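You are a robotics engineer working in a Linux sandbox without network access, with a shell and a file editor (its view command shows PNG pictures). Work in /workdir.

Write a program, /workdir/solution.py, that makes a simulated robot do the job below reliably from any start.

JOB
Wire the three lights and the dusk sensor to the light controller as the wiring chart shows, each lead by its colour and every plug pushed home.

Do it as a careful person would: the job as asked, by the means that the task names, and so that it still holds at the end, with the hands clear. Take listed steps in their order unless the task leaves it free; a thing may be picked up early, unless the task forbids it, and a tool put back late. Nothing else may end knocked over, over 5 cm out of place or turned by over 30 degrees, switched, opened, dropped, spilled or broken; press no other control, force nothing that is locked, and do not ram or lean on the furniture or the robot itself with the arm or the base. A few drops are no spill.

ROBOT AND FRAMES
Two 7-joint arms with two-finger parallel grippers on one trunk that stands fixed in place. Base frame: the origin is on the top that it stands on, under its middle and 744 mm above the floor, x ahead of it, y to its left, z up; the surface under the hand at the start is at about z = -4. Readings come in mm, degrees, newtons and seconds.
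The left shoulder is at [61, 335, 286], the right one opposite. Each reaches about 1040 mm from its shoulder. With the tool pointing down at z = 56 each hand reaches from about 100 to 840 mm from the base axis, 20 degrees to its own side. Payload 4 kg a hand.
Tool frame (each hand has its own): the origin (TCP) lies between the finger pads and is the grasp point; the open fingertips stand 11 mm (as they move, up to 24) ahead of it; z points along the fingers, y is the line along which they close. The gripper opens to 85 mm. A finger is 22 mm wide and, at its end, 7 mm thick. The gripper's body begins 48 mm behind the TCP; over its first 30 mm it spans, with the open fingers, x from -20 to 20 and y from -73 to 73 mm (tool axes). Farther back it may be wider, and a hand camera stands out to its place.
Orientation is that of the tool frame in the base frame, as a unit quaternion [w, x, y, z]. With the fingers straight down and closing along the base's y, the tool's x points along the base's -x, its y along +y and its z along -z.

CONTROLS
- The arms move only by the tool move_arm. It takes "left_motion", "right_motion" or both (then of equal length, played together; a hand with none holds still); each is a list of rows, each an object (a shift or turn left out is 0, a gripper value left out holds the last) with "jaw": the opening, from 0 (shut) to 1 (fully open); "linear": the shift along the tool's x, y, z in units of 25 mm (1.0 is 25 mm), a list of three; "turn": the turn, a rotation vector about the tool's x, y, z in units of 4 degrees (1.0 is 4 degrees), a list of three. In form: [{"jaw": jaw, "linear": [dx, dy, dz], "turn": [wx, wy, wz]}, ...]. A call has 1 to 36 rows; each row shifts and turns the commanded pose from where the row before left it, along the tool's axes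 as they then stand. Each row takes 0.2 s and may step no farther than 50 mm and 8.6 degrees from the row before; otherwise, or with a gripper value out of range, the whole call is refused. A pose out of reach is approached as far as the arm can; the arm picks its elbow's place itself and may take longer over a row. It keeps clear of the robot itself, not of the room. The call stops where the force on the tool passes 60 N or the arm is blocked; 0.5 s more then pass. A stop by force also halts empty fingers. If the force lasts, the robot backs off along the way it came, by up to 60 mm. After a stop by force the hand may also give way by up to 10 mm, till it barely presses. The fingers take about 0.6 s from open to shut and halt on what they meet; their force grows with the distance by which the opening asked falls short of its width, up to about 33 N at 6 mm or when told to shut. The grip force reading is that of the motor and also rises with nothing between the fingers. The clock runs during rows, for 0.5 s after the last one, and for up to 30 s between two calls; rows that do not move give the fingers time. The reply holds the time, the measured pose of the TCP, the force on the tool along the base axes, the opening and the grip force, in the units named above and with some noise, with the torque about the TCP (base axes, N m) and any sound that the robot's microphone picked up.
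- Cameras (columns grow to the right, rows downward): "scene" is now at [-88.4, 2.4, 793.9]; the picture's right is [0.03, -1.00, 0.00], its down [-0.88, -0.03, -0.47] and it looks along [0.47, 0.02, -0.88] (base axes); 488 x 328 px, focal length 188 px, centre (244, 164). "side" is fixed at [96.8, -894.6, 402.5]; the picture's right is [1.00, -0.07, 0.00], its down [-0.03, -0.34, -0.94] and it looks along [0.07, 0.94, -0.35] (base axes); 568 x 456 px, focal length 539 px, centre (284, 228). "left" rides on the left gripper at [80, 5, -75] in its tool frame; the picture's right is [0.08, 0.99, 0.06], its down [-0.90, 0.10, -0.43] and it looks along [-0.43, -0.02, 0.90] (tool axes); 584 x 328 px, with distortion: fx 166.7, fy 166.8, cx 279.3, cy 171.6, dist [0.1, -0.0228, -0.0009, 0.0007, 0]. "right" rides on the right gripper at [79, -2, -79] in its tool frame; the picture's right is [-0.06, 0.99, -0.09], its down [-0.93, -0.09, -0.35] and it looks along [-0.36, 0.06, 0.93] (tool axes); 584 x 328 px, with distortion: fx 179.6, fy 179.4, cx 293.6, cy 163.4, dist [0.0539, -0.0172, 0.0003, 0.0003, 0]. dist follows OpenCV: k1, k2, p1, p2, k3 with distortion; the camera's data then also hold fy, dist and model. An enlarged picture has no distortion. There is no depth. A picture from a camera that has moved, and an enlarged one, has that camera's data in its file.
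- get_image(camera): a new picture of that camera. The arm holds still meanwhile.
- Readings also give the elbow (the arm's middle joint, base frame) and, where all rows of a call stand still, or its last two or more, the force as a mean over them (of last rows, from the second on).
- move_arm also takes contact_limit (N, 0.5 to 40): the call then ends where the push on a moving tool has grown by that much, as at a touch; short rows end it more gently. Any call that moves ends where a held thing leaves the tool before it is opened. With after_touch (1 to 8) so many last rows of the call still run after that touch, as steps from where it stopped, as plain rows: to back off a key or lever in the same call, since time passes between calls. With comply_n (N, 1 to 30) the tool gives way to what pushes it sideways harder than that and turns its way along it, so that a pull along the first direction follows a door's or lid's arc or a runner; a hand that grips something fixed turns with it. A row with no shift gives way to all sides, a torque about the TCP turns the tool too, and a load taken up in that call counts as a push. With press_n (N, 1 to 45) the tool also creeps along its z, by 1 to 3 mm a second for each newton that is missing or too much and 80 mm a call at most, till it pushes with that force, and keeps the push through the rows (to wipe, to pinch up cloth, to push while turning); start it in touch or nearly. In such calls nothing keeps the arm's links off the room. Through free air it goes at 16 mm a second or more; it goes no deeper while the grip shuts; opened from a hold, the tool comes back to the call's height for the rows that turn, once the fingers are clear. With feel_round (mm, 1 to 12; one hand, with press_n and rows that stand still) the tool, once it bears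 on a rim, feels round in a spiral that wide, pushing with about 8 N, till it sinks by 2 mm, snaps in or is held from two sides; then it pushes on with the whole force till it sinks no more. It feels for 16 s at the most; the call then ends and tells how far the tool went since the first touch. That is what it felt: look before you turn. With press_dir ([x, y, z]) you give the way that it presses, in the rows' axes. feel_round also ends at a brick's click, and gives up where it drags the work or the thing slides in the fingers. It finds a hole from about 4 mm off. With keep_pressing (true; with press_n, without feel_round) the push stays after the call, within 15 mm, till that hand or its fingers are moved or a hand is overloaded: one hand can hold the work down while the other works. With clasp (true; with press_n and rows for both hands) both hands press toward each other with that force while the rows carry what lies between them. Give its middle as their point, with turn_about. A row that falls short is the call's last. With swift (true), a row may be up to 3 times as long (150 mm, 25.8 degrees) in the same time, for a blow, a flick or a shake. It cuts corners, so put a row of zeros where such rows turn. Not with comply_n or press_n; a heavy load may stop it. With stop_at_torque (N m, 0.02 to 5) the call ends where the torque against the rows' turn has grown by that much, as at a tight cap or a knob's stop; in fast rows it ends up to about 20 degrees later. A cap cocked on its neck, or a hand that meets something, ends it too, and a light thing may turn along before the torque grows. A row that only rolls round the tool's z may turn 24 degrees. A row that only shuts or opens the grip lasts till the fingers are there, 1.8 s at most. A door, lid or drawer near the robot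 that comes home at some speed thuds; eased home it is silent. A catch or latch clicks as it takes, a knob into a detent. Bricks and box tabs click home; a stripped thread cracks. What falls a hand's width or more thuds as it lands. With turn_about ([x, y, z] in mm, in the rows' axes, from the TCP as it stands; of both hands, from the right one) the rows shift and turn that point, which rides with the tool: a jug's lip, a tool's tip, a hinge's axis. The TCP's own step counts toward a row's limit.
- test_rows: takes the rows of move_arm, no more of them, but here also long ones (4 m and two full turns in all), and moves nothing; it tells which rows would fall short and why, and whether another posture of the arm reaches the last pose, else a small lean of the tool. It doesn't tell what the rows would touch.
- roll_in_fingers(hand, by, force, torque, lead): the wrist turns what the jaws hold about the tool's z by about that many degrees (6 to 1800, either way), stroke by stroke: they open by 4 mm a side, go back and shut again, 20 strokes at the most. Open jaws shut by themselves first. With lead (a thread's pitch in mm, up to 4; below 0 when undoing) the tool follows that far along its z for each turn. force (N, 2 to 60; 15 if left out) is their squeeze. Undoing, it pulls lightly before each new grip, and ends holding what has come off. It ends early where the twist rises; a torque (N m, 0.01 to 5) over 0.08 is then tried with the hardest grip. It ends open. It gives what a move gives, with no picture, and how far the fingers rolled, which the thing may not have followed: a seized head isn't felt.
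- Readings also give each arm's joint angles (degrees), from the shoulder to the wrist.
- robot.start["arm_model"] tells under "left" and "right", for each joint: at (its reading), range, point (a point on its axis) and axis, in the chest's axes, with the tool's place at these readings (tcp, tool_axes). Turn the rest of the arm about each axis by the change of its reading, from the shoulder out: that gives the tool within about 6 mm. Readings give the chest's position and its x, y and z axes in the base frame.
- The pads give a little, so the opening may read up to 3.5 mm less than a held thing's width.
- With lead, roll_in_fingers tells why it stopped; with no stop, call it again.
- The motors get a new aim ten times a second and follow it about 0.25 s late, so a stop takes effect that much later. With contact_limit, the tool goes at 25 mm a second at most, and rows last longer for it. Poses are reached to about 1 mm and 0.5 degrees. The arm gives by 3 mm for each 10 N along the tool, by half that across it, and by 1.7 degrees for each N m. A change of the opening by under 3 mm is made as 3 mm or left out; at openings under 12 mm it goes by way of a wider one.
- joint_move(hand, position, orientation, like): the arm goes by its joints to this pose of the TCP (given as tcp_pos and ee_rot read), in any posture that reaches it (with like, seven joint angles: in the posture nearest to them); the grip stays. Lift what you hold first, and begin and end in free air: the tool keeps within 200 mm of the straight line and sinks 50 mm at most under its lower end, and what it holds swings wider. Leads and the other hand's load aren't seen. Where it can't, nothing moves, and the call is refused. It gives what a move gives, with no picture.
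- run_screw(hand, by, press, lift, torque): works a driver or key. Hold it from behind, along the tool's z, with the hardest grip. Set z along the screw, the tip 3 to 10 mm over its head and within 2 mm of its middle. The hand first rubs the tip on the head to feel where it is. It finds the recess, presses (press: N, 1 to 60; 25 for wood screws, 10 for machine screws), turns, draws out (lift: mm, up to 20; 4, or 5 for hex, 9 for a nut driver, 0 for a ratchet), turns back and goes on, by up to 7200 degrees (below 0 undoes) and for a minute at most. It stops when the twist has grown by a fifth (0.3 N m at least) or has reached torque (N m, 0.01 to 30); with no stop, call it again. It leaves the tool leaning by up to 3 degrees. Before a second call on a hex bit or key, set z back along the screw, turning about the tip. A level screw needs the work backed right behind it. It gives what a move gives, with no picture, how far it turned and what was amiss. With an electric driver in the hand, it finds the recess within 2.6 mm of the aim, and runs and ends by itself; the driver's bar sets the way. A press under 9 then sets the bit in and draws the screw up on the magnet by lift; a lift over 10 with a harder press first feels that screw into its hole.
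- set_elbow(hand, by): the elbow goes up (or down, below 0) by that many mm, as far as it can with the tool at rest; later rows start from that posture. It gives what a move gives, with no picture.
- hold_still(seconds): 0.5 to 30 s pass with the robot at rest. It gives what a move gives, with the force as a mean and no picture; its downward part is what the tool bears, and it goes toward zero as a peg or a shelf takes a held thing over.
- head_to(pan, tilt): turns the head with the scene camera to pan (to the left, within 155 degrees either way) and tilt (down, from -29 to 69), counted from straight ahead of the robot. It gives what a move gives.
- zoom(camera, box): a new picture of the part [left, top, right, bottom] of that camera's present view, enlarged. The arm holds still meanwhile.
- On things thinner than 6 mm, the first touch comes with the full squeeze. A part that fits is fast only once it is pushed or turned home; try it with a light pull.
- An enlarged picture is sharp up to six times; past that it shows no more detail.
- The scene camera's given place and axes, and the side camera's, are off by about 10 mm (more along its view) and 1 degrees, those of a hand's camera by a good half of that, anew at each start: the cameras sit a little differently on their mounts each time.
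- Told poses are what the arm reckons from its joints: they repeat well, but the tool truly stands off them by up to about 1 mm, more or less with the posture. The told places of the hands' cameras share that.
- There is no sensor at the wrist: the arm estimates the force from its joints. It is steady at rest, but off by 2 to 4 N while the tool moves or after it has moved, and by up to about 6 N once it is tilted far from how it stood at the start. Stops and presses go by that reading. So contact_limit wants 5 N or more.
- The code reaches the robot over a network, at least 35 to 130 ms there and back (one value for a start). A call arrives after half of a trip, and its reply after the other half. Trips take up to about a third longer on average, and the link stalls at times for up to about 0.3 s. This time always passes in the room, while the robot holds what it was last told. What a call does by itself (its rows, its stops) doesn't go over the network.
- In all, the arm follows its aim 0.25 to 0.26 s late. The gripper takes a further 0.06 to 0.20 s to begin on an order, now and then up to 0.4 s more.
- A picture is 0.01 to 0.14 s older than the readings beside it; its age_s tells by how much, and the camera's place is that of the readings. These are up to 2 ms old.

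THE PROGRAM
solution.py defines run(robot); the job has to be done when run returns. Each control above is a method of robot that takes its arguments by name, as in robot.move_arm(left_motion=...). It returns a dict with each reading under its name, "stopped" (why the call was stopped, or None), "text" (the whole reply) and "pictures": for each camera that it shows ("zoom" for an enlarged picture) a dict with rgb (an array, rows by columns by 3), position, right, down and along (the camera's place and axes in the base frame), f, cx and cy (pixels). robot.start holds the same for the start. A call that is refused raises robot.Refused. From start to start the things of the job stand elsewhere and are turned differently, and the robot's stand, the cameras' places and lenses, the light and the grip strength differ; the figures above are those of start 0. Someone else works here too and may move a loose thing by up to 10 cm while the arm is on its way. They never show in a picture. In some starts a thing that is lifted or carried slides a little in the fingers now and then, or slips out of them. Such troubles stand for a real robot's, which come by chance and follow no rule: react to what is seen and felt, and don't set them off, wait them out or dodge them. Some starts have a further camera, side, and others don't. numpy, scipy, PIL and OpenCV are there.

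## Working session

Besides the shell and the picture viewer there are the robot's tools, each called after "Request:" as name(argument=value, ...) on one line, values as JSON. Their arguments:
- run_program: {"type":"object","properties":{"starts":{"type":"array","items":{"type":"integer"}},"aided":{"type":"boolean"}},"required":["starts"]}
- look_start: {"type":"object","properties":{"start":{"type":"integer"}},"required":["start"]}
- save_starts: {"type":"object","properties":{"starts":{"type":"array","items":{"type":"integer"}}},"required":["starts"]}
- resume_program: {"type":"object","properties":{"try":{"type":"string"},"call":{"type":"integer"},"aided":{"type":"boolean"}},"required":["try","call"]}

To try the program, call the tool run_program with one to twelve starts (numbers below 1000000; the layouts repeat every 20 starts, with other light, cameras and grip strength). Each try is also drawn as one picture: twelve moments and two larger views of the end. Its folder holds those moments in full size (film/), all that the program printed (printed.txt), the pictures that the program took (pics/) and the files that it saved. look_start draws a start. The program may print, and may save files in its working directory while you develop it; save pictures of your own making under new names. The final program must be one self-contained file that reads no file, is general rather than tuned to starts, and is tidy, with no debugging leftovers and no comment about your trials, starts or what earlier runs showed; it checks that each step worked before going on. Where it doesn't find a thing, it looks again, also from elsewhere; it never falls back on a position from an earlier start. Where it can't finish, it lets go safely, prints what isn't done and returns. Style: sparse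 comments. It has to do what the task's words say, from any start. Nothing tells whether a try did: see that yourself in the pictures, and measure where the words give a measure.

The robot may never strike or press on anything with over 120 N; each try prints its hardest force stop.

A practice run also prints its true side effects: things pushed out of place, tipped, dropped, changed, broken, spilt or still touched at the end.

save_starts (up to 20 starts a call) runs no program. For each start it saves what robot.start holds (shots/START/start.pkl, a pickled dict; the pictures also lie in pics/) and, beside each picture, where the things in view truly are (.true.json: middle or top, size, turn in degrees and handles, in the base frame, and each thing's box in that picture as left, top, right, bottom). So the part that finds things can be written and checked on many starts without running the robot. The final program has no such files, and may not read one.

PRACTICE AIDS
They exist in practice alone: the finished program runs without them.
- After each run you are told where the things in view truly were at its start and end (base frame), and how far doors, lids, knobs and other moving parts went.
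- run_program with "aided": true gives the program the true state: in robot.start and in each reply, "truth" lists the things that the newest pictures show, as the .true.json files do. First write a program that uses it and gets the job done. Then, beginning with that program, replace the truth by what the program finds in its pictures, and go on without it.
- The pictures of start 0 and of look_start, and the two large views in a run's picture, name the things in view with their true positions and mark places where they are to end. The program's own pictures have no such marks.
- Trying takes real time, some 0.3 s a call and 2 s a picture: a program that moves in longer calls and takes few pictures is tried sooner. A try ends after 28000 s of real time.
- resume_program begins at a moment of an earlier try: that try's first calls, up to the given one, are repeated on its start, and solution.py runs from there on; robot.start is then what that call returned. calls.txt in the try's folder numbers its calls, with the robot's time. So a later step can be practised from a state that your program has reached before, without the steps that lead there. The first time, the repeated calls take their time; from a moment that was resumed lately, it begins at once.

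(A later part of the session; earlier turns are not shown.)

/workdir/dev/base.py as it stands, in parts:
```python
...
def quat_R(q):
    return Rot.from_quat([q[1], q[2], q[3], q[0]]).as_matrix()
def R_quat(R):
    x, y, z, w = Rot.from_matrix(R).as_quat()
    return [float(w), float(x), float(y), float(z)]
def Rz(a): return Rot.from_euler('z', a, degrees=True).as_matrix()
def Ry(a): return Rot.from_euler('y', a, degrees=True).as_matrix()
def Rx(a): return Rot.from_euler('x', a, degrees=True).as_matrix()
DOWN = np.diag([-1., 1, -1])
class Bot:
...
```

```bash
cd /workdir; ls -R runs; cut -c1-400 runs/002_start0/printed.txt; cat runs/002_start0/calls.txt
```

```text
runs:
002_start0

runs/002_start0:
calls.txt
film
film.png
pics
printed.txt
solution.py

runs/002_start0/film:
00_0s.png
01_0s.png
02_9s.png
03_9s.png
04_9s.png
05_9s.png
06_11s.png
07_11s.png
08_11s.png
09_11s.png
10_11s.png
11_11s.png

runs/002_start0/pics:
000_left.json
000_left.png
000_right.json
000_right.png
000_scene.json
000_scene.png
000_side.json
000_side.png
001_zoom.json
001_zoom.png
002_zoom.json
002_zoom.png
003_zoom.json
003_zoom.png
004_zoom.json
004_zoom.png
005_zoom.json
005_zoom.png
010_right.json
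010_right.png
011_zoom.json
011_zoom.png
012_scene.json
012_scene.png
013_side.json
013_side.png
014_zoom.json
014_zoom.png
1.63 times; it has an f, cx and cy of its own 0.5540246963500977
{'position': array([  96.8, -894.6,  402.5]), 'right': array([ 0.9973, -0.0729,  0.    ]), 'down': array([-0.0251, -0.3443, -0.9385]), 'along': array([ 0.0684,  0.936 , -0.3452]), 'f': 878.5, 'cx': 105.5, 'cy': 159.6, 'age_s': 0.115, 'rgb': (456, 568, 3)}
{'position': array([-88.4,   2.4, 793.9]), 'right': array([ 0.0346, -0.9994,  0.    ]), 'down': array([-0.8815, -0.0306, -0.4713]), 'along': array([ 0.471 ,  0.0163, -0.882 ]), 'f': 1135.4, 'cx': 144.6, 'cy': 206.2, 'age_s': 0.105, 'rgb': (328, 488, 3)}
time: 4.0
left_tcp_pos: [300.2, 350.3, 299.5]
left_ee_rot: [0.0, 0.001, 1.0, -0.002]
left_contact_force: [0.9, -0.6, 0.2]
left_torque: [-0.18, 0.05, -0.09]
left_finger_gap: 85.2
left_grip_force: 0.2
left_joint angles: [36.3, -11.3, 34.1, 116.2, 6.4, 73.2, 175.5]
left_elbow: [-0.2, 382.1, 699.0]
right_tcp_pos: [364.7, -280.0, 351.3]
right_ee_rot: [0.0, 0.0, 1.0, 0.0]
right_contact_force: [-0.2, -0.1, 0.0]
right_torque: [0.04, 0.0, 0.05]
right_finger_gap: 85.2
right_grip_force: 0.0
right_joint angles: [115.0, -30.8, 69.6, 100.2, 28.7, 91.3, 132.3]
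right_elbow: [157.9, -517.0, 649.9]
left joints allow a turn about the tool's z of: [0.0, -360.0]
chest position: [-0.2, -0.0, 286.0]
chest axes: [[1.0, 0.0, 0.0], [0.0, 1.0, 0.0], [0.0, 0.0, 1.0]]
head pan, tilt: [2.0, 61.9] ['stopped', 'text', 'time', 'left_tcp_pos', 'left_ee_rot', 'left_contact_force', 'left_torque', 'left_finger_gap', 'left_grip_force', 'left_joint angles', 'left_elbow', 'right_tcp_pos', 'right_ee_rot', 'right_contact_force', 'right_torque', 'right_finger_gap', 'right_grip_force', 'right_joint angles', 'right_elbow', "left joints allow a turn about the tool's z of", 'che
time: 10.5
left_tcp_pos: [300.5, 350.0, 299.5]
left_ee_rot: [0.0, 0.0, 1.0, 0.0]
left_contact_force: [0.9, -0.5, 0.0]
left_torque: [-0.21, 0.04, -0.09]
left_finger_gap: 85.2
left_grip_force: 0.1
left_joint angles: [36.2, -11.2, 33.9, 116.2, 6.4, 73.2, 175.4]
left_elbow: [1.1, 381.1, 698.9]
right_tcp_pos: [280.7, -40.9, 59.7]
right_ee_rot: [0.0, 0.0, 1.0, -0.001]
right_contact_force: [1.5, 0.1, 0.6]
right_torque: [-0.04, 0.31, 0.08]
right_finger_gap: 85.2
right_grip_force: 0.0
right_joint angles: [64.4, 31.3, 16.2, 121.4, -17.1, 29.5, 144.6]
right_elbow: [159.9, -134.1, 644.1]
right joints allow a turn about the tool's z of: [360.0, -110.0]
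chest position: [-0.2, -0.0, 286.0]
chest axes: [[1.0, 0.0, 0.0], [0.0, 1.0, 0.0], [0.0, 0.0, 1.0]]
head pan, tilt: [2.0, 61.9]
[{'name': 'red lead', 'centre': [291.0, 100.0, -1.0], 'corners': [[276.0, -140.0, 4.0], [311.0, 337.0, 4.0], [311.0, 337.0, 4.0], [276.0, -140.0, 4.0]], 'top_z': 4.0}, {'name': 'red plug', 'centre': [318.0, 359.0, 4.0], 'size': [15.0, 15.0, 49.0], 'yaw': -97.0, 'tilt': 90, 'foot_top_z': [-4.0, 11.0]}, {'name': 'red plug', 'centre': [276.0, -163.0, 4.0], 'size': [15.0, 15.0, 49.0], 'yaw': -86.0, 't
{'stopped': None, 'text': "right hand would fall short: row 2, 3, 4, 5 (row 2: the arm would meet the robot's body; short by 86.0 mm and 0.0 degrees; another posture of the arm reaches the last pose)", 'right hand would fall short': "row 2, 3, 4, 5 (row 2: the arm would meet the robot's body; short by 86.0 mm and 0.0 degrees; another posture of the arm reaches the last pose)", 'truth': [{'name': '
1 0.1 s zoom
2 0.2 s zoom
3 0.4 s zoom
4 0.5 s zoom
5 0.6 s zoom
6 4.0 s move_arm
7 9.1 s move_arm
8 10.5 s move_arm
9 10.6 s get_image
10 10.8 s zoom
11 10.9 s get_image
12 11.0 s get_image
13 11.2 s zoom
14 11.3 s test_rows
```

View /workdir/runs/002_start0/film.png

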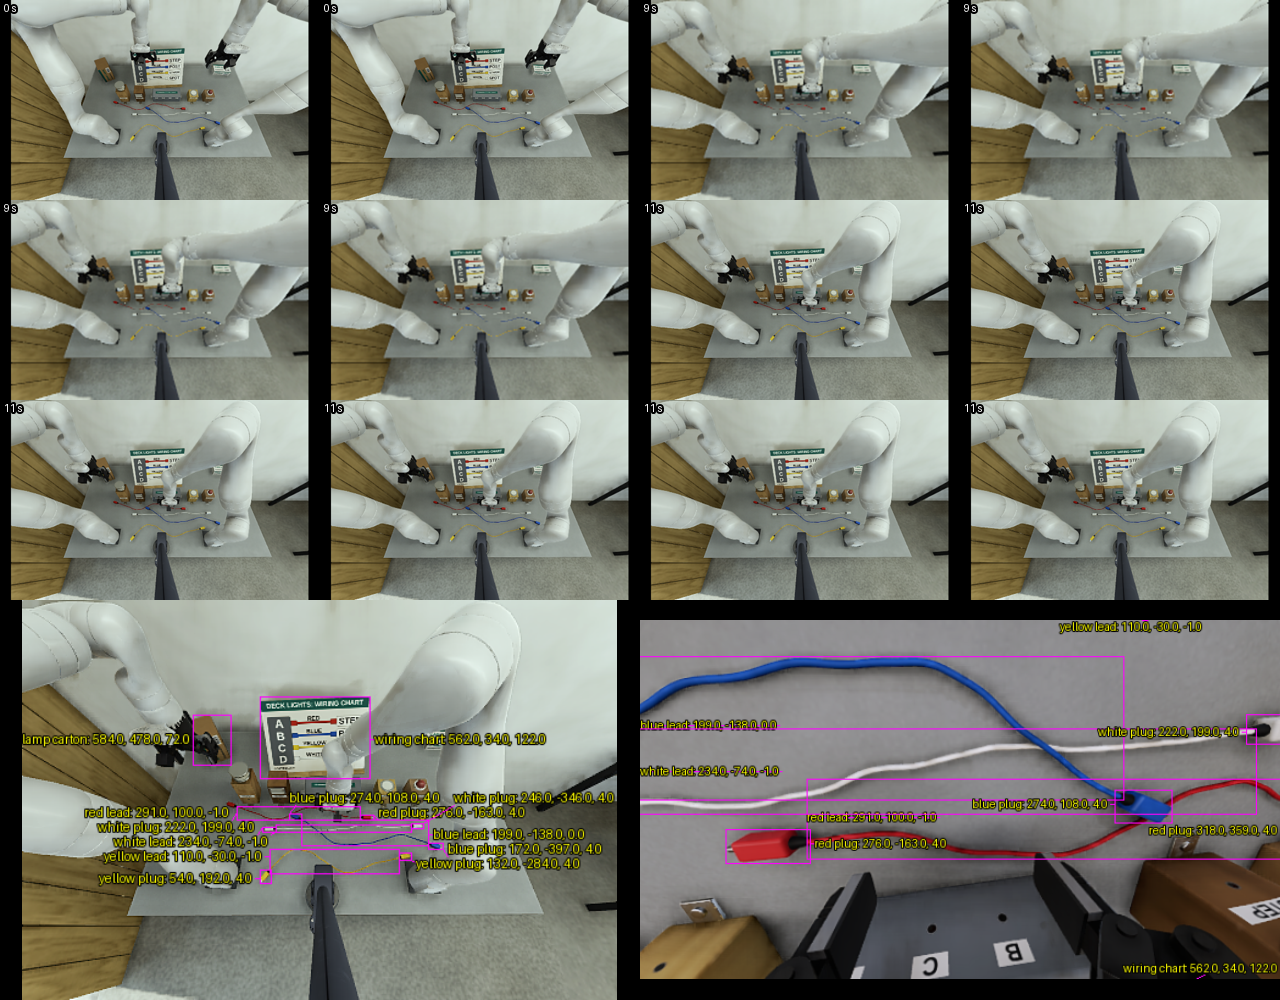

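```bash
cd /workdir; cat > dev/mont.py <<'EOF'
import sys, cv2, numpy as np
def montage(ims, cols=3, out='dev/m.png', labels=None, scale=1):
    ims=[cv2.resize(i,None,fx=scale,fy=scale,interpolation=cv2.INTER_AREA if scale<1 else cv2.INTER_CUBIC) for i in ims]
    H=max(i.shape[0] for i in ims); W=max(i.shape[1] for i in ims)
    rows=(len(ims)+cols-1)//cols
    M=np.zeros((rows*H,cols*W,3),np.uint8)
    for k,i in enumerate(ims):
        if i.ndim==2: i=cv2.cvtColor(i,cv2.COLOR_GRAY2BGR)
        r,c=divmod(k,cols); M[r*H:r*H+i.shape[0],c*W:c*W+i.shape[1]]=i
        if labels: cv2.putText(M,str(labels[k]),(c*W+3,r*H+14),0,0.45,(0,255,255),1)
    cv2.imwrite(out,M)
if __name__=='__main__':
    cols=int(sys.argv[1]); scale=float(sys.argv[2]); fs=sys.argv[3:]
    montage([cv2.imread(f) for f in fs],cols,'/workdir/dev/m.png',[f.split('/')[-1][:-4] for f in fs],scale)
EOF
python3 dev/mont.py 3 1 runs/002_start0/pics/00[1-5]_zoom.png runs/002_start0/pics/01[0134]*.png
```

```text
(no output)
```

View /workdir/dev/m.png

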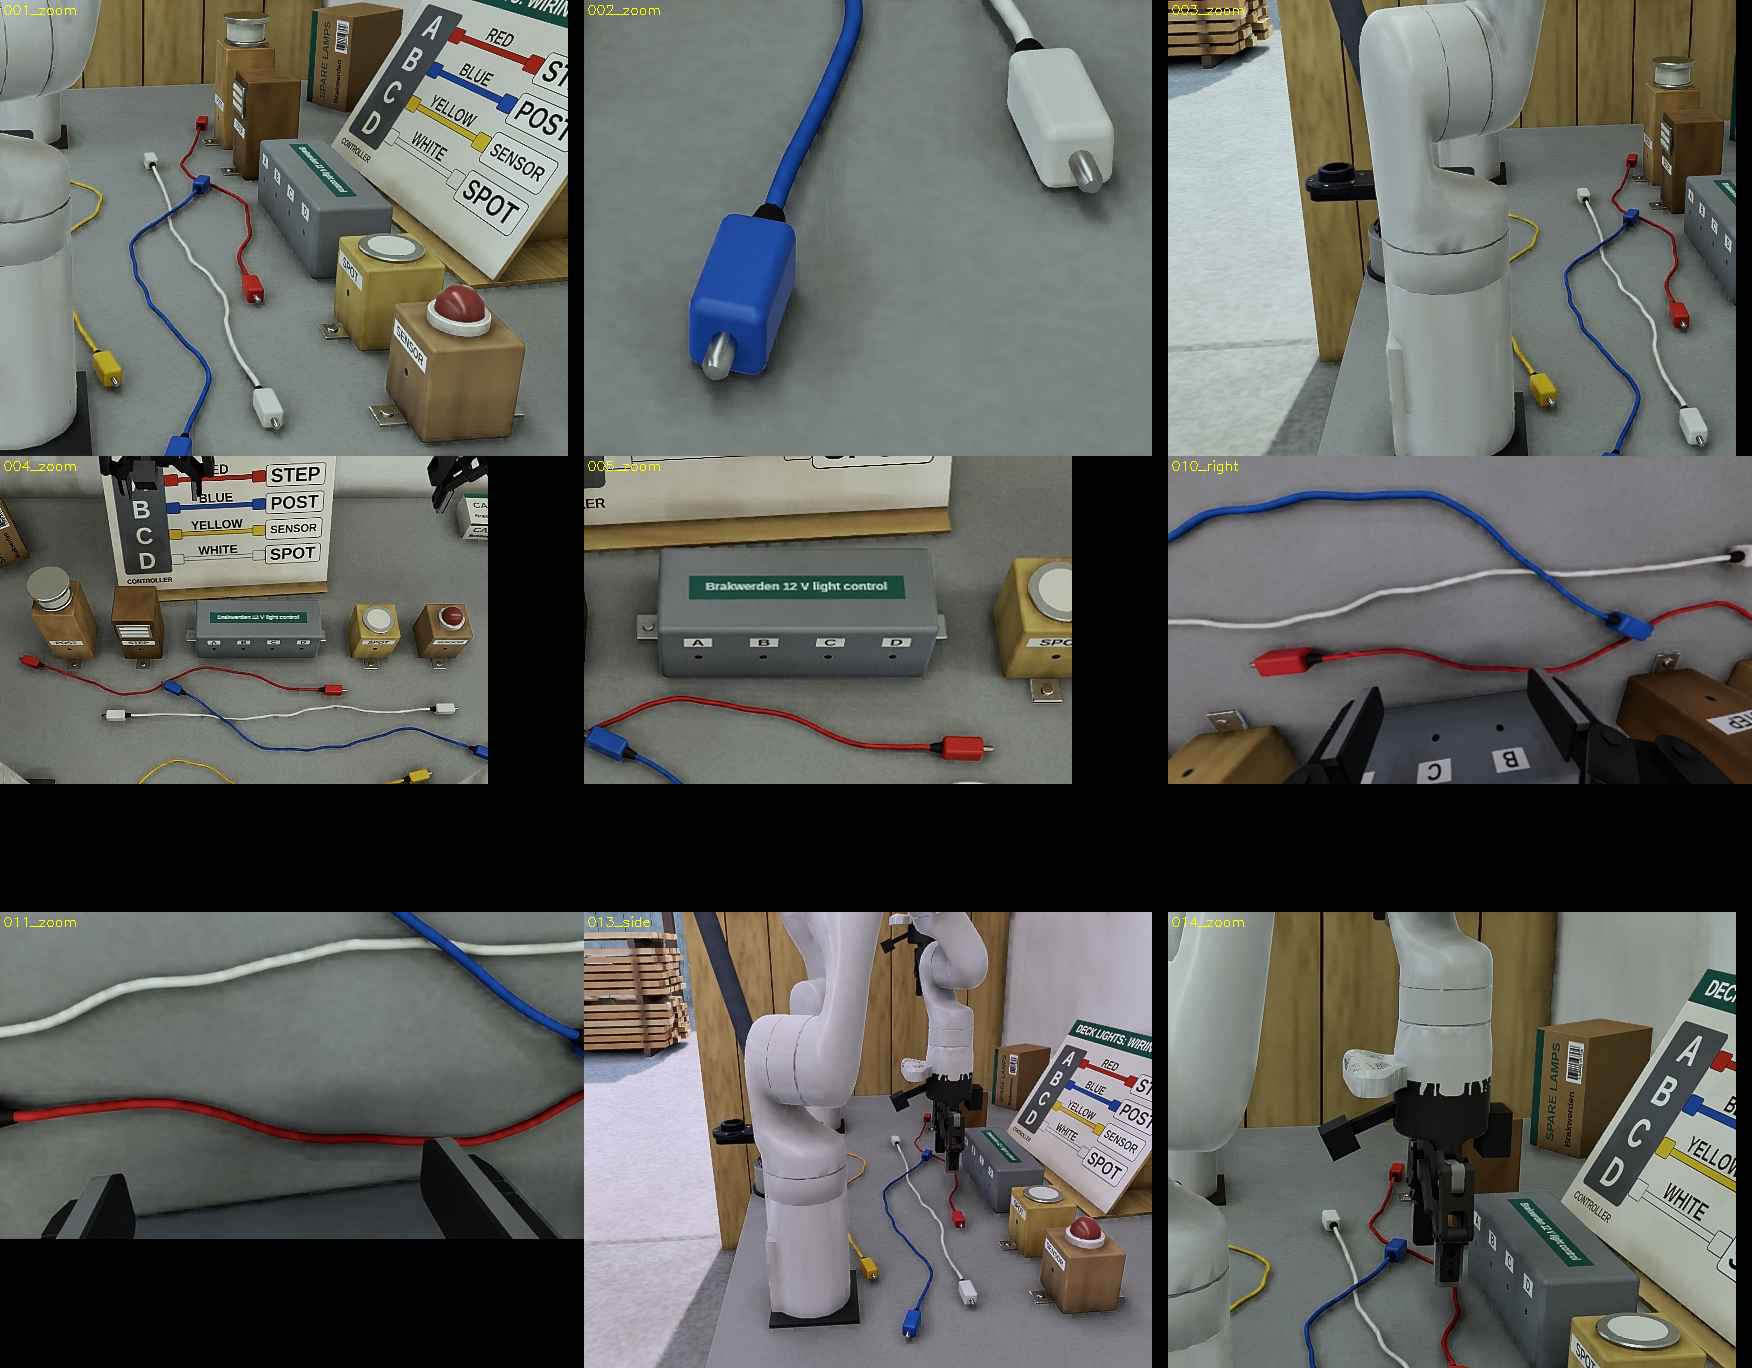

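```bash
cd /workdir; grep "head pan" runs/002_start0/printed.txt | cut -c380-; python3 -c "
import pickle, numpy as np
np.set_printoptions(precision=2,suppress=True,linewidth=200)
exec(open('dev/base.py').read())
for i in range(20):
    s=pickle.load(open(f'shots/{i}/start.pkl','rb'))
    for h in ('left','right'):
        p=np.array(s[h+'_tcp_pos']);R=quat_R(s[h+'_ee_rot']);c=s['pictures'][h]
        m=s['arm_model'][h]
        print(i,h[0],R.T@(c['position']-p),R.T@c['along'],R.T@c['right'],m['at'],m['point'][0],m['axis'][0],s['chest position'], s[h+'_elbow'])
"
```

```text
he tool's z of", 'chest position', 'chest axes', 'head pan, tilt', 'truth', 'pictures'] [] 2.16095232963562

0 l [ 80.    3.9 -76.2] [-0.43 -0.02  0.9 ] [0.08 0.99 0.06] [6.44, 23.29, -33.79, 85.94, 13.16, 74.8, 138.49] [60.0, 330.0, -128.3] [0.0, 0.0, -1.0] [-0.2, -0.0, 286.0] [223.0, 318.0, 673.9]
0 r [ 80.1  -2.5 -79.4] [-0.36  0.06  0.93] [-0.06  0.99 -0.09] [115.06, -30.81, 69.64, 100.17, 28.67, 91.37, 132.31] [60.0, -330.0, -128.3] [0.0, 0.0, 1.0] [-0.2, -0.0, 286.0] [157.9, -517.0, 649.9]
1 l [ 77.46  -0.95 -79.65] [-0.47  0.    0.88] [-0.03  1.   -0.02] [0.19, 7.58, 32.53, 95.66, -4.1, 78.03, -146.96] [60.0, 330.0, -128.3] [0.0, 0.0, -1.0] [-0.1, 0.1, 285.8] [119.0, 336.0, 702.3]
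1 r [ 76.01   4.5  -73.6 ] [-0.46  0.05  0.89] [ 0.11  0.99 -0.01] [50.32, 23.23, 2.14, 67.73, -0.7, 88.96, 131.7] [60.0, -330.0, -128.3] [0.0, 0.0, 1.0] [-0.1, 0.1, 285.8] [170.2, -206.2, 672.0]
2 l [ 77.84  -0.9  -80.36] [-0.51 -0.03  0.86] [0.03 1.   0.05] [-31.79, 21.81, 12.76, 81.82, -4.84, 76.76, -135.16] [60.0, 330.0, -128.3] [0.0, 0.0, -1.0] [0.0, -0.0, 285.8] [190.8, 418.1, 675.9]
2 r [ 82.6   3.1 -73.1] [-0.46 -0.    0.89] [-0.01  1.   -0.01] [47.77, 22.26, -0.26, 73.01, 0.09, 84.74, 132.0] [60.0, -330.0, -128.3] [0.0, 0.0, 1.0] [0.0, -0.0, 285.8] [171.1, -216.0, 675.2]
3 l [ 86.66   1.33 -80.73] [-0.36  0.03  0.93] [-0.02  1.   -0.04] [-1.29, 15.45, -34.43, 79.85, 8.61, 87.39, 147.55] [60.0, 330.0, -128.3] [0.0, 0.0, -1.0] [-0.1, 0.2, 285.8] [168.0, 339.1, 691.9]
3 r [ 83.55   2.73 -76.37] [-0.5  -0.02  0.86] [0.06 1.   0.05] [-46.34, 42.36, -90.51, 95.7, 42.5, 86.05, 132.04] [60.0, -330.0, -128.3] [0.0, 0.0, 1.0] [-0.1, 0.2, 285.8] [243.9, -540.0, 601.0]
4 l [ 83.3    4.24 -77.61] [-0.39  0.02  0.92] [-0.05  1.   -0.04] [-47.62, 43.23, -86.29, 82.82, 43.14, 92.62, 145.22] [60.0, 330.0, -128.3] [0.0, 0.0, -1.0] [0.1, 0.0, 285.8] [243.0, 547.0, 597.0]
4 r [ 74.69  -4.45 -73.3 ] [-0.46  0.06  0.89] [ 0.09  1.   -0.01] [-1.99, 18.62, -39.85, 79.85, 11.84, 85.71, 142.66] [60.0, -330.0, -128.3] [0.0, 0.0, 1.0] [0.1, 0.0, 285.8] [189.9, -341.2, 686.0]
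5 l [ 77.5   2.3 -77.3] [-0.35 -0.05  0.93] [0.   1.   0.05] [128.31, -23.3, 86.26, 91.68, 23.24, 89.9, 137.63] [60.0, 330.0, -128.3] [0.0, 0.0, -1.0] [0.1, 0.2, 285.9] [168.0, 449.0, 675.1]
5 r [ 85.    -2.07 -74.4 ] [-0.45 -0.05  0.89] [-0.1  1.   0. ] [-1.9, 20.51, -38.5, 90.57, 13.13, 73.49, 141.37] [60.0, -330.0, -128.3] [0.0, 0.0, 1.0] [0.1, 0.2, 285.9] [202.9, -342.2, 681.0]
6 l [ 79.42  -4.32 -81.06] [-0.38 -0.05  0.93] [0.04 1.   0.07] [18.28, 10.06, -22.66, 85.81, 3.89, 84.82, 139.22] [60.0, 330.0, -128.3] [0.0, 0.0, -1.0] [0.0, -0.1, 285.7] [128.8, 313.1, 701.0]
6 r [ 82.85  -0.15 -73.93] [-0.42  0.05  0.9 ] [-0.03  1.   -0.07] [-36.16, 26.16, -69.19, 79.88, 24.37, 90.29, 149.13] [60.0, -330.0, -128.3] [0.0, 0.0, 1.0] [0.0, -0.1, 285.7] [200.1, -443.8, 666.2]
7 l [ 78.5   3.8 -79. ] [-0.35 -0.07  0.93] [-0.05  1.    0.05] [12.59, 11.67, 45.63, 89.08, -8.41, 82.81, -146.51] [60.0, 330.0, -128.3] [0.0, 0.0, -1.0] [-0.1, 0.1, 285.8] [149.0, 318.1, 696.9]
7 r [ 83.85   5.05 -76.76] [-0.42  0.06  0.9 ] [ 0.08  1.   -0.03] [49.84, 23.14, 1.99, 74.24, -0.79, 82.55, 132.09] [60.0, -330.0, -128.3] [0.0, 0.0, 1.0] [-0.1, 0.1, 285.8] [170.9, -207.1, 672.8]
8 l [ 81.     0.32 -74.08] [-0.43  0.01  0.9 ] [0.05 1.   0.02] [21.29, 11.16, -20.16, 86.43, 3.76, 83.22, 138.21] [60.0, 330.0, -128.3] [0.0, 0.0, -1.0] [0.1, 0.2, 285.9] [136.0, 307.0, 698.8]
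8 r [ 77.3   -0.36 -74.91] [-0.41 -0.04  0.91] [0.03 1.   0.05] [-42.56, 35.86, -83.56, 89.33, 35.84, 86.73, 137.98] [60.0, -330.0, -128.3] [0.0, 0.0, 1.0] [0.1, 0.2, 285.9] [229.9, -500.9, 631.1]
9 l [ 77.9  -0.2 -78.5] [-0.47  0.06  0.88] [ 0.11  0.99 -0.01] [27.45, 16.27, 63.23, 93.9, -14.81, 78.98, -142.28] [60.0, 330.0, -128.3] [0.0, 0.0, -1.0] [0.1, -0.0, 285.9] [174.1, 281.0, 688.0]
9 r [ 79.3   4.2 -79.7] [-0.38  0.05  0.93] [ 0.04  1.   -0.03] [47.2, 23.28, -0.04, 83.8, -0.01, 72.95, 132.74] [60.0, -330.0, -128.3] [0.0, 0.0, 1.0] [0.1, -0.0, 285.9] [177.0, -212.0, 672.0]
10 l [ 77.75   0.9  -77.16] [-0.41 -0.06  0.91] [-0.05  1.    0.04] [-48.19, 39.86, -90.96, 82.92, 40.15, 95.99, 141.97] [60.0, 330.0, -128.3] [0.0, 0.0, -1.0] [-0.1, 0.0, 285.7] [228.2, 534.9, 613.1]
10 r [ 78.     0.34 -79.  ] [-0.49  0.    0.87] [-0.01  1.   -0.01] [17.37, 22.82, -22.18, 77.64, 8.53, 81.16, 140.69] [60.0, -330.0, -128.3] [0.0, 0.0, 1.0] [-0.1, 0.0, 285.7] [215.0, -288.0, 675.0]
11 l [ 78.75   4.05 -75.05] [-0.5   0.07  0.87] [ 0.1   0.99 -0.02] [32.77, 30.16, -13.95, 55.1, 7.1, 95.4, 135.75] [60.0, 330.0, -128.3] [0.0, 0.0, -1.0] [-0.1, 0.1, 286.0] [239.8, 221.1, 649.8]
11 r [ 75.15   1.81 -72.45] [-0.39 -0.    0.92] [-0.09  1.   -0.04] [-19.41, 11.73, 21.63, 86.48, -4.31, 82.51, -138.74] [60.0, -330.0, -128.3] [0.0, 0.0, 1.0] [-0.1, 0.1, 286.0] [141.0, -364.9, 697.0]
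12 l [ 79.28  -5.1  -80.32] [-0.4   0.02  0.92] [ 0.    1.   -0.02] [-28.09, 24.47, -73.88, 86.5, 23.66, 86.45, 134.2] [60.0, 330.0, -128.3] [0.0, 0.0, -1.0] [0.1, 0.1, 285.8] [203.8, 418.0, 671.0]
12 r [ 79.55  -3.5  -73.76] [-0.41 -0.03  0.91] [0.01 1.   0.04] [-24.18, 17.37, -58.69, 91.07, 15.07, 79.9, 144.03] [60.0, -330.0, -128.3] [0.0, 0.0, 1.0] [0.1, 0.1, 285.8] [166.1, -387.0, 689.0]
13 l [ 78.8  -6.9 -77.9] [-0.48  0.05  0.87] [-0.07  0.99 -0.1 ] [-17.82, 29.81, 33.57, 78.21, -16.41, 76.78, -128.39] [60.0, 330.0, -128.3] [0.0, 0.0, -1.0] [-0.1, -0.2, 285.6] [260.0, 400.9, 649.1]
13 r [ 82.6   3.1 -76.3] [-0.38 -0.07  0.92] [0.04 1.   0.09] [49.4, 22.26, 2.05, 70.79, -0.77, 86.91, 132.56] [60.0, -330.0, -128.3] [0.0, 0.0, 1.0] [-0.1, -0.2, 285.6] [168.0, -212.1, 675.1]
14 l [ 81.4    2.05 -77.4 ] [-0.36  0.05  0.93] [ 0.09  1.   -0.02] [-9.4, 24.7, 35.83, 77.53, -14.28, 82.2, -135.34] [60.0, 330.0, -128.3] [0.0, 0.0, -1.0] [-0.1, -0.0, 285.5] [235.9, 366.2, 667.1]
14 r [ 82.8  -3.  -76.6] [-0.41 -0.02  0.91] [-0.09  1.   -0.02] [49.97, 24.4, 0.83, 74.52, -0.36, 81.04, 130.83] [60.0, -330.0, -128.3] [0.0, 0.0, 1.0] [-0.1, -0.0, 285.5] [176.0, -200.0, 669.0]
15 l [ 81.04  -3.2  -78.96] [-0.44  0.01  0.9 ] [ 0.    1.   -0.01] [6.83, 14.36, 34.75, 88.81, -8.27, 79.34, -151.41] [60.0, 330.0, -128.3] [0.0, 0.0, -1.0] [-0.0, 0.0, 285.8] [167.9, 323.9, 692.9]
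15 r [ 74.6   1.3 -73.7] [-0.49 -0.06  0.87] [-0.03  1.    0.05] [46.72, 21.26, 0.08, 78.88, -0.02, 79.87, 133.33] [60.0, -330.0, -128.3] [0.0, 0.0, 1.0] [-0.0, 0.0, 285.8] [167.9, -223.1, 678.0]
16 l [ 80.1    1.04 -77.3 ] [-0.44  0.01  0.9 ] [-0.03  1.   -0.03] [44.51, 33.55, 3.85, 47.86, -2.14, 98.64, 138.43] [60.0, 330.0, -128.3] [0.0, 0.0, -1.0] [-0.2, -0.2, 285.8] [230.2, 171.2, 636.1]
16 r [ 80.25  -2.9  -73.04] [-0.48 -0.03  0.87] [0.07 0.99 0.07] [-9.64, 11.82, 27.49, 89.93, -5.44, 79.72, -142.38] [60.0, -330.0, -128.3] [0.0, 0.0, 1.0] [-0.2, -0.2, 285.8] [147.0, -351.1, 697.0]
17 l [ 82.1   -0.86 -80.5 ] [-0.39 -0.    0.92] [0.01 1.   0.  ] [47.22, 37.99, 3.74, 39.07, -2.37, 102.95, 135.27] [60.0, 330.0, -128.3] [0.0, 0.0, -1.0] [-0.1, -0.0, 285.5] [240.0, 143.1, 616.9]
17 r [ 81.7  -5.4 -76.2] [-0.46 -0.03  0.89] [-0.07  1.    0.  ] [-88.01, 4.84, 2.08, 94.99, -0.19, 80.13, -89.86] [60.0, -330.0, -128.3] [0.0, 0.0, 1.0] [-0.1, -0.0, 285.5] [56.0, -365.8, 705.0]
18 l [ 80.5  -6.4 -74.3] [-0.41 -0.    0.91] [-0.03  1.   -0.01] [-24.22, 24.67, 22.19, 81.11, -9.36, 76.04, -133.15] [60.0, 330.0, -128.3] [0.0, 0.0, -1.0] [-0.0, -0.0, 285.8] [220.0, 408.0, 666.9]
18 r [ 82.55   4.3  -74.17] [-0.49  0.01  0.87] [0.07 1.   0.03] [52.15, 25.65, 2.49, 72.74, -1.03, 81.58, 130.28] [60.0, -330.0, -128.3] [0.0, 0.0, 1.0] [-0.0, -0.0, 285.8] [176.0, -189.0, 665.0]
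19 l [ 76.   -3.3 -78.4] [-0.41 -0.03  0.91] [0.05 1.   0.06] [19.18, 22.78, -20.58, 74.11, 7.87, 84.45, 140.94] [60.0, 330.0, -128.3] [0.0, 0.0, -1.0] [0.1, -0.0, 285.8] [213.9, 282.9, 674.9]
19 r [ 78.26   5.19 -73.15] [-0.5  -0.    0.86] [0.05 1.   0.03] [-45.84, 35.06, -85.27, 89.89, 34.93, 87.27, 139.72] [60.0, -330.0, -128.3] [0.0, 0.0, 1.0] [0.1, -0.0, 285.8] [217.0, -508.1, 634.1]
```

Request:
save_starts(starts=[20,21,27,1007,5014,77715,123456])

```text
shots/20: start.pkl, pics/000_scene.true.json, pics/000_right.true.json, pics/000_left.true.json, pics/000_side.true.json
shots/21: start.pkl, pics/000_scene.true.json, pics/000_right.true.json, pics/000_left.true.json, pics/000_side.true.json
shots/27: start.pkl, pics/000_scene.true.json, pics/000_right.true.json, pics/000_left.true.json, pics/000_side.true.json
shots/1007: start.pkl, pics/000_scene.true.json, pics/000_right.true.json, pics/000_left.true.json, pics/000_side.true.json
shots/5014: start.pkl, pics/000_scene.true.json, pics/000_right.true.json, pics/000_left.true.json, pics/000_side.true.json
shots/77715: start.pkl, pics/000_scene.true.json, pics/000_right.true.json, pics/000_left.true.json, pics/000_side.true.json
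shots/123456: start.pkl, pics/000_scene.true.json, pics/000_right.true.json, pics/000_left.true.json, pics/000_side.true.json
```

```bash
cd /workdir; python3 -c "
import pickle, numpy as np, cv2, json, glob, sys
sys.path.insert(0,'dev')
from mont import montage
ims=[];L=[0,20,1,21,7,27,1007,14,5014,15,77715,123456]
for i in L:
    s=pickle.load(open(f'shots/{i}/start.pkl','rb'))
    ims.append(s['pictures']['scene']['rgb'][:,:,::-1])
    T={}
    for f in glob.glob(f'shots/{i}/pics/*.true.json'):
        for t in json.load(open(f))['things']:
            T[(t['name'],tuple(t['centre']))]=t
    print(i,list(s['pictures']),[(k[0][:3],k[1],T[k]['size'][2]) for k in sorted(T) if k[0] in('blue plug','wiring chart')])
montage(ims,4,'dev/m.png',L)
"
```

```text
0 ['scene', 'right', 'left', 'side'] [('blu', (172.0, -397.0, 4.0), 49.0), ('blu', (274.0, 108.0, 4.0), 49.0), ('wir', (562.0, 34.0, 122.0), 252.0)]
20 ['scene', 'right', 'left', 'side'] [('blu', (172.0, -396.0, 4.0), 49.0), ('blu', (274.0, 108.0, 4.0), 49.0), ('wir', (562.0, 34.0, 122.0), 252.0)]
1 ['scene', 'right', 'left', 'side'] [('blu', (68.0, -19.0, 4.0), 54.0), ('blu', (126.0, 504.0, 4.0), 54.0), ('wir', (566.0, 160.0, 134.0), 277.0)]
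21 ['scene', 'right', 'left', 'side'] [('blu', (68.0, -19.0, 4.0), 54.0), ('blu', (126.0, 502.0, 4.0), 54.0), ('wir', (566.0, 160.0, 134.0), 277.0)]
7 ['scene', 'right', 'left', 'side'] [('blu', (26.0, 231.0, 5.0), 54.0), ('blu', (327.0, 592.0, 5.0), 54.0), ('wir', (466.0, -28.0, 135.0), 277.0)]
27 ['scene', 'right', 'left', 'side'] [('blu', (26.0, 230.0, 5.0), 54.0), ('blu', (327.0, 592.0, 5.0), 54.0), ('wir', (466.0, -28.0, 135.0), 277.0)]
1007 ['scene', 'right', 'left', 'side'] [('blu', (26.0, 231.0, 5.0), 54.0), ('blu', (326.0, 590.0, 5.0), 54.0), ('wir', (466.0, -28.0, 135.0), 277.0)]
14 ['scene', 'right', 'left', 'side'] [('blu', (-44.0, 232.0, 3.0), 55.0), ('blu', (368.0, 509.0, 3.0), 55.0), ('wir', (608.0, 53.0, 135.0), 281.0)]
5014 ['scene', 'right', 'left', 'side'] [('blu', (-44.0, 232.0, 3.0), 55.0), ('blu', (368.0, 509.0, 3.0), 55.0), ('wir', (608.0, 53.0, 135.0), 281.0)]
15 ['scene', 'right', 'left', 'side'] [('blu', (-108.0, 84.0, 6.0), 50.0), ('blu', (319.0, 353.0, 6.0), 50.0), ('wir', (463.0, -40.0, 132.0), 268.0)]
77715 ['scene', 'right', 'left', 'side'] [('blu', (-110.0, 82.0, 6.0), 50.0), ('blu', (322.0, 352.0, 6.0), 50.0), ('wir', (463.0, -40.0, 132.0), 268.0)]
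123456 ['scene', 'right', 'left', 'side'] [('blu', (42.0, -526.0, 5.0), 55.0), ('blu', (82.0, -31.0, 5.0), 55.0), ('wir', (544.0, -242.0, 139.0), 286.0)]
```

View /workdir/dev/m.png

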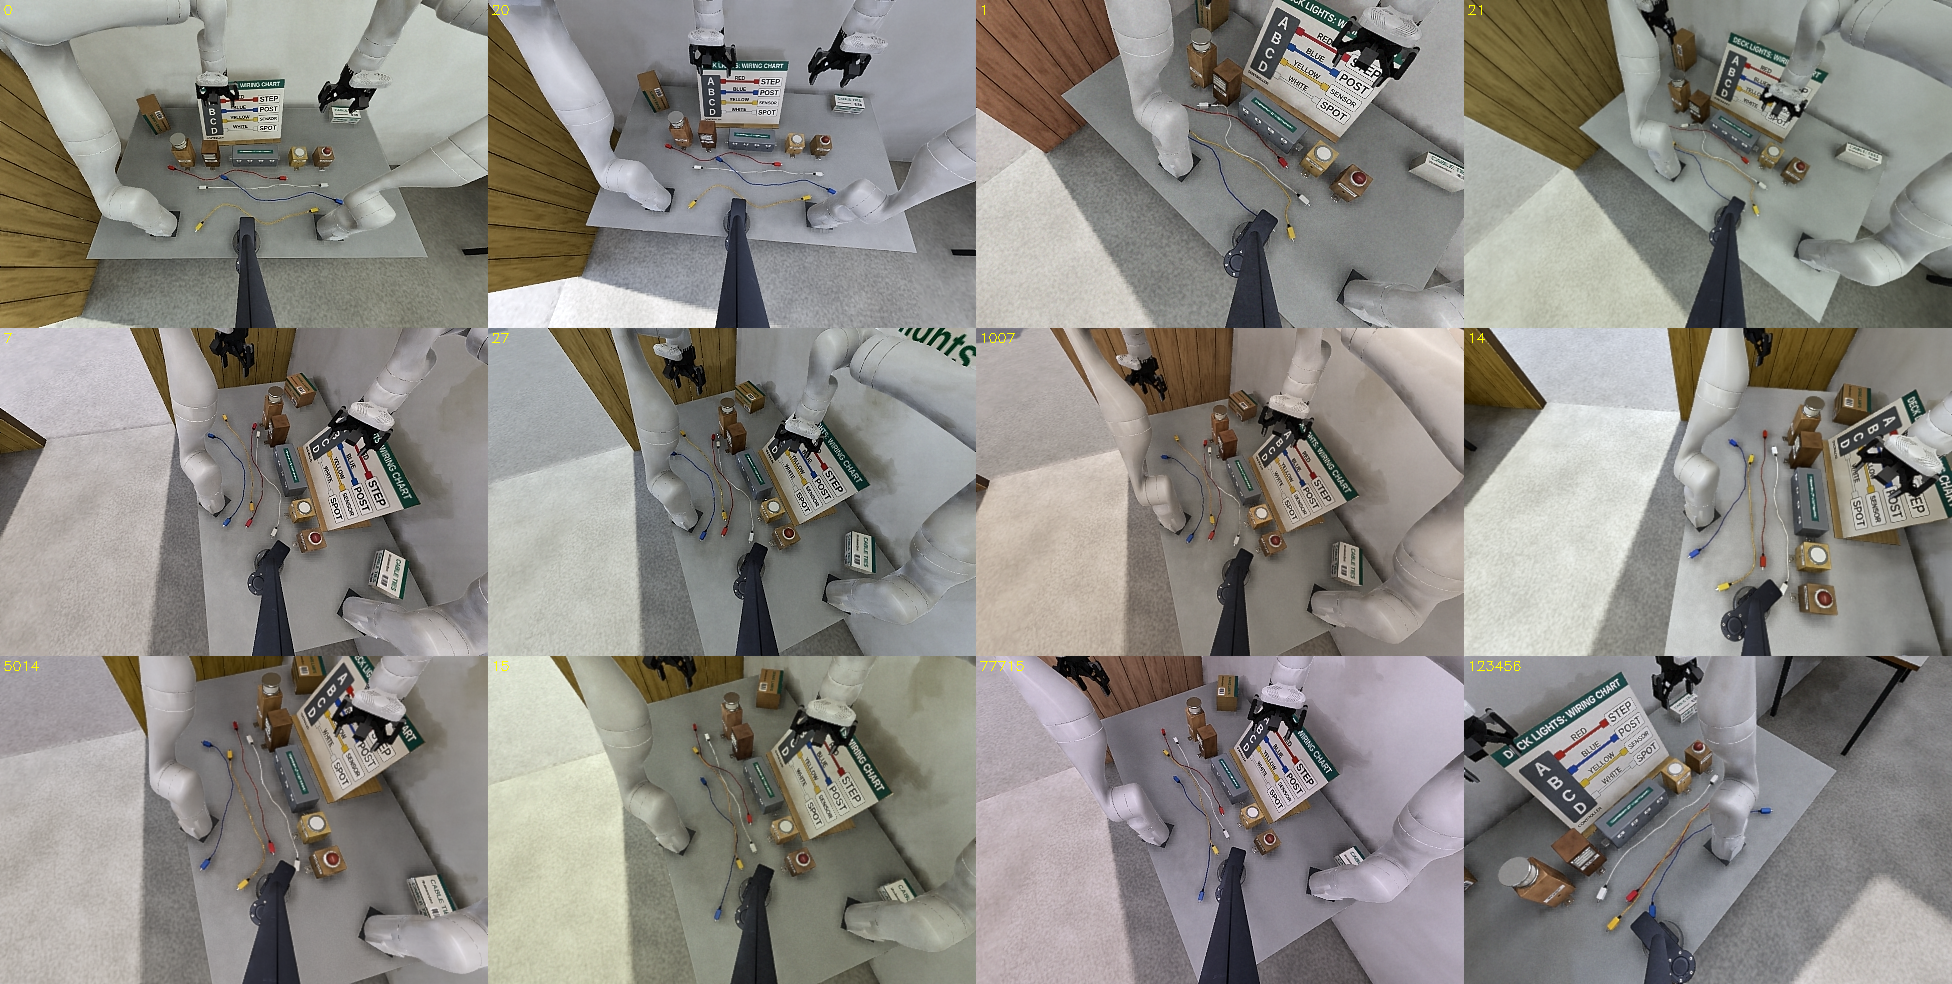

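```bash
cd /workdir; cat > dev/kin.py <<'EOF'
def unit(v):
    v = np.asarray(v, float)
    return v / np.maximum(np.linalg.norm(v, axis=-1, keepdims=True), 1e-9)


def spin(axis, degrees):
    """Rotation matrices about one axis, for any array of angles."""
    x, y, z = unit(axis)
    k = np.array([[0, -z, y], [z, 0, -x], [-y, x, 0]])
    a = np.radians(np.asarray(degrees, float))[..., None, None]
    return np.eye(3) + np.sin(a) * k + (1 - np.cos(a)) * (k @ k)


def apply(R, v):
    return np.einsum('...ij,...j->...i', R, v)


def wrap(degrees):
    return (degrees + 180) % 360 - 180


class Kinematics:
    """One arm, reduced to its upright pose, where the joint axes run z, y, z, y, z, y, z."""

    def __init__(self, model, chest):
        self.limits = np.array(model['range'], float)
        self.points = np.array(model['point'] + [model['tcp']], float) + chest
        self.axes = unit(model['axis'])
        self.tool = np.array(model['tool_axes'], float).T
        points, turns = self.chain(-np.array(model['at']))
        self.signs = np.sign(apply(turns, self.axes).sum(1))
        self.axes = np.eye(3)[[2, 1, 2, 1, 2, 1, 2]] * self.signs[:, None]
        self.points, self.tool = points, turns[6] @ self.tool

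    def chain(self, q):
        """Joint points, ending with the TCP, and each link's rotation."""
        q = np.asarray(q, float)
        R = np.eye(3)
        points, turns = [np.broadcast_to(self.points[0], q.shape[:-1] + (3,))], []
        for j in range(7):
            R = R @ spin(self.axes[j], q[..., j])
            turns.append(R)
            points.append(points[-1] + R @ (self.points[j + 1] - self.points[j]))
        return np.stack(points, -2), np.stack(turns, -3)

    def pose(self, q):
        points, turns = self.chain(q)
        return points[..., 7, :], turns[..., 6, :, :] @ self.tool

    def postures(self, p, R, step=6, margin=4):
        """All joint vectors that reach a pose, sampled along the first joint."""
        P = self.points
        upper, fore = P[3, 2] - P[1, 2], P[5, 2] - P[3, 2]
        offset = P[5, 1] - P[2, 1]
        turn = R @ self.tool.T
        wrist = p - turn @ (P[7] - P[5])
        t1 = np.repeat(np.arange(-174., 175, step), 2)
        w = apply(spin([0, 0, 1], -t1), wrist - P[0]) - [0, P[2, 1] - P[0, 1], P[1, 2] - P[0, 2]]
        with np.errstate(invalid='ignore', divide='ignore'):
            t4 = self.signs[3] * np.arccos(((w * w).sum(1) - offset ** 2 - upper ** 2 - fore ** 2) / (2 * upper * fore))
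            vx, vz = fore * np.sin(t4), upper + fore * np.cos(t4)
            ux = np.sqrt(vx ** 2 + offset ** 2 - w[:, 1] ** 2) * np.resize([1, -1], len(t1))
        t3 = np.arctan2(w[:, 1], ux) - np.arctan2(offset, vx)
        t2 = np.arctan2(w[:, 0], w[:, 2]) - np.arctan2(ux, vz)
        arm = np.column_stack([t1, np.degrees(t2), np.degrees(t3), np.degrees(t4)])[np.isfinite(ux)]
        M = turn
        for j in range(4):
            M = spin(np.abs(self.axes[j]), -arm[:, j]) @ M
        hand = np.degrees(np.column_stack([np.arctan2(M[:, 1, 2], M[:, 0, 2]), np.arccos(np.clip(M[:, 2, 2], -1, 1)),
                                           np.arctan2(M[:, 2, 1], -M[:, 2, 0])]))
        flipped = hand * [1, -1, 1] + [180, 0, 180]
        q = wrap(np.vstack([np.hstack([arm, hand]), np.hstack([arm, flipped])]) * self.signs)
        return q[self.slack(q) > margin]

    def slack(self, q):
        return np.minimum(q - self.limits[:, 0], self.limits[:, 1] - q).min(-1)
EOF
python3 -c "
import pickle, numpy as np, time
np.set_printoptions(precision=2,suppress=True,linewidth=200)
exec(open('dev/base.py').read());exec(open('dev/kin.py').read())
for i in (0,7):
  s=pickle.load(open(f'shots/{i}/start.pkl','rb'))
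  for h in ('left','right'):
    K=Kinematics(s['arm_model'][h],np.array(s['chest position']))
    print(K.points.T,K.signs,K.tool.ravel())
    print(K.pose(s[h+'_joint angles'])[0],s[h+'_tcp_pos'])
    t=time.time();Q=K.postures(np.array([280.7,-40.9,59.7]),DOWN@Ry(10)@Rz(20));print(len(Q),time.time()-t)
    p,R=K.pose(Q);print(np.abs(p-[280.7,-40.9,59.7]).max(),np.abs(R-DOWN@Ry(10)@Rz(20)).max())
print(K.pose([64.4, 31.3, 16.2, 121.4, -17.1, 29.5, 144.6]))
"
```

```text
[[  59.8    59.8    59.79   59.83   59.78   59.75   59.67   59.62]
 [ 330.    335.33  341.8   335.37  329.04  328.88  328.66  328.69]
 [ 157.7   286.    496.44  706.78  915.16 1021.08 1188.58 1330.58]] [-1.  1.  1.  1.  1.  1.  1.] [-1. -0. -0.  0. -1.  0. -0.  0.  1.]
[445.9  112.07 283.44] [445.6, 111.8, 283.1]
49 0.0012409687042236328
0.6388092742139762 3.380866890801056e-07
[[  59.8    59.81   59.83   59.81   59.84   59.87   59.85   59.84]
 [-330.   -335.41 -341.78 -335.35 -329.   -328.88 -328.68 -328.62]
 [ 157.7   286.    496.38  706.79  915.23 1021.17 1188.67 1330.67]] [ 1.  1. -1.  1. -1.  1. -1.] [-1. -0.  0.  0. -1.  0.  0.  0.  1.]
[ 364.28 -280.01  351.43] [364.7, -280.0, 351.4]
51 0.0005211830139160156
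0.47537868362474 2.2546153333945405e-07
[[  59.9    59.94   59.89   59.88   59.86   59.95   59.94   59.94]
 [ 330.1   335.44  341.86  335.49  329.12  328.99  328.78  328.79]
 [ 157.5   285.8   496.24  706.61  915.02 1020.96 1188.36 1330.46]] [-1.  1.  1.  1.  1.  1.  1.] [-1. -0. -0.  0. -1.  0. -0.  0.  1.]
[412.51 483.78 346.7 ] [412.6, 484.0, 347.0]
49 0.0005943775177001953
0.563006030371227 4.028384665843987e-07
[[  59.9    59.87   59.88   59.84   59.83   59.85   59.8    59.77]
 [-329.9  -335.29 -341.66 -335.33 -328.95 -328.71 -328.6  -328.63]
 [ 157.5   285.8   496.23  706.63  915.08 1020.97 1188.47 1330.47]] [ 1.  1. -1.  1. -1.  1. -1.] [-1.  0. -0. -0. -1.  0. -0.  0.  1.]
[375.29  29.06 323.35] [375.3, 29.5, 322.9]
51 0.0004661083221435547
0.5976009477033131 1.373197526015335e-06
(array([280.66, -40.42,  60.26]), array([[-1., -0., -0.],
       [-0.,  1., -0.],
       [ 0., -0., -1.]]))
```

```bash
cd /workdir; cat > dev/exp.py <<'EOF'
def grip_R(yaw, tilt=0, roll=0):
    return Rz(yaw) @ Rx(roll) @ Ry(-tilt) @ DOWN
def project(c, P):
    d = np.asarray(P, float) - c['position']
    x, y = d @ c['right'] / (d @ c['along']), d @ c['down'] / (d @ c['along'])
    if 'dist' in c:
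        k1, k2, p1, p2, k3 = c['dist']; r = x*x+y*y; g = 1+k1*r+k2*r*r
        x, y = x*g+2*p1*x*y+p2*(r+2*x*x), y*g+p1*(r+2*y*y)+2*p2*x*y
    return np.stack([c['cx']+c['f']*x, c['cy']+c.get('fy', c['f'])*y], -1)
class Exp(Bot):
    def __init__(s, robot):
        Bot.__init__(s, robot)
        s.K = {h: Kinematics(s.st['arm_model'][h], np.array(s.st['chest position'])) for h in ('left', 'right')}
        s.cam = {}
        for h in s.K:
            p, R = s.pose(h); c = dict(s.st['pictures'][h])
            c['position'] = R.T @ (c['position']-p)
            for k in ('right', 'down', 'along'): c[k] = R.T @ c[k]
            s.cam[h] = c
    def q(s, h): return np.array(s.st[h+'_joint angles'])
    def jm(s, h, p, R, like=None):
        Q = s.K[h].postures(np.array(p, float), R, margin=8)
        e = s.K[h].chain(Q)[0][:, 3, 2]
        q = Q[np.argmin(np.abs(Q-(s.q(h) if like is None else like)).sum(1)-e)]
        t = time.time(); t0 = s.st['time']; q0 = s.q(h)
        try:
            s.st = s.r.joint_move(hand=h, position=list(map(float, p)), orientation=R_quat(R), like=q.tolist())
        except s.r.Refused as ex:
            print('refused', p, ex); return
        print('jm', h, 'want', q.round(1), 'got', s.q(h), 'dq', np.abs(q-q0).max().round(), 'T', round(s.st['time']-t0, 1), 'real', round(time.time()-t, 1), 'err', (s.pose(h)[0]-p).round(1), s.st['stopped'])
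        return s.st
    def view(s, h):
        if h not in s.cam: return s.r.start['pictures'][h]
        p, R = s.pose(h); c = dict(s.cam[h]); c['position'] = p + R @ c['position']
        for k in ('right', 'down', 'along'): c[k] = R @ c[k]
        return c
    def zoom(s, h, P, k):
        c = s.view(h); u, v = project(c, P); H, W = c['rgb'].shape[:2]
        w, hh = W/k/2, H/k/2
        u = np.clip(u, w, W-w); v = np.clip(v, hh, H-hh)
        r = s.r.zoom(camera=h, box=[float(u-w), float(v-hh), float(u+w), float(v+hh)])
        z = r['pictures']['zoom']
        print('zoom', h, round(u, 1), round(v, 1), k, r['text'], z['f'], z['cx'], z['cy'], project(z, P).round(1))
        return z
    def show(s, h, tag=''):
        st = s.st
        print(tag, 't', st['time'], st[h+'_tcp_pos'], st[h+'_ee_rot'], 'F', st[h+'_contact_force'], 'gap', st[h+'_finger_gap'], st[h+'_grip_force'], 'q', st[h+'_joint angles'], st['stopped'], [l for l in st['text'].split('\n') if not l.startswith(('time', 'left_', 'right_', 'chest', 'head', 'left joints', 'right joints'))])
EOF
cat dev/base.py dev/kin.py dev/exp.py > solution.py; cat >> solution.py <<'EOF'
def run(robot):
    np.set_printoptions(precision=2,suppress=True,linewidth=200)
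    b = Exp(robot)
    print(b.jm('left',[330,500,350],grip_R(-20))['text'])
    b.jm('right',[330,-480,200],grip_R(0))
    b.zoom('side',[330,-480,290],1.3)
    b.st=robot.move_arm(right_motion=[{'jaw':0.19}]); b.show('right')
    b.zoom('side',[330,-480,220],4)
    b.jm('right',[330,-480,200],grip_R(-30))
    b.zoom('side',[330,-480,290],1.3)
    b.jm('right',[330,-480,200],grip_R(-120))
    b.zoom('side',[330,-480,290],1.3)
    b.zoom('side',[330,-480,220],4)
    b.st=robot.move_arm(right_motion=[{'jaw':1}])
    b.jm('right',[300,-80,200],grip_R(0,20))
    for y in (-180,-60,20,100,200,300):
        b.jm('right',[290,y,120],grip_R(0,5 if y<-50 else 20))
        robot.get_image(camera='right')
        b.zoom('right',[350,y,35],2)
    b.jm('right',[300,0,200],grip_R(0,0))
    b.jm('right',[230,-30,200],grip_R(180,40))
    robot.get_image(camera='right')
    b.jm('right',[300,-330,300],grip_R(0,0))
    b.jm('left',[200,0,300],grip_R(-90,0))
    b.jm('left',[120,-100,260],grip_R(130,30))
    robot.get_image(camera='left')
    r=robot.head_to(pan=40,tilt=69); print(r['text'],list(r['pictures']))
    robot.get_image(camera='left')
    robot.get_image(camera='side')
    r=robot.head_to(pan=-90,tilt=69)
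    robot.get_image(camera='left')
    robot.get_image(camera='side')
    robot.get_image(camera='scene')
EOF
```

```text
(no output)
```

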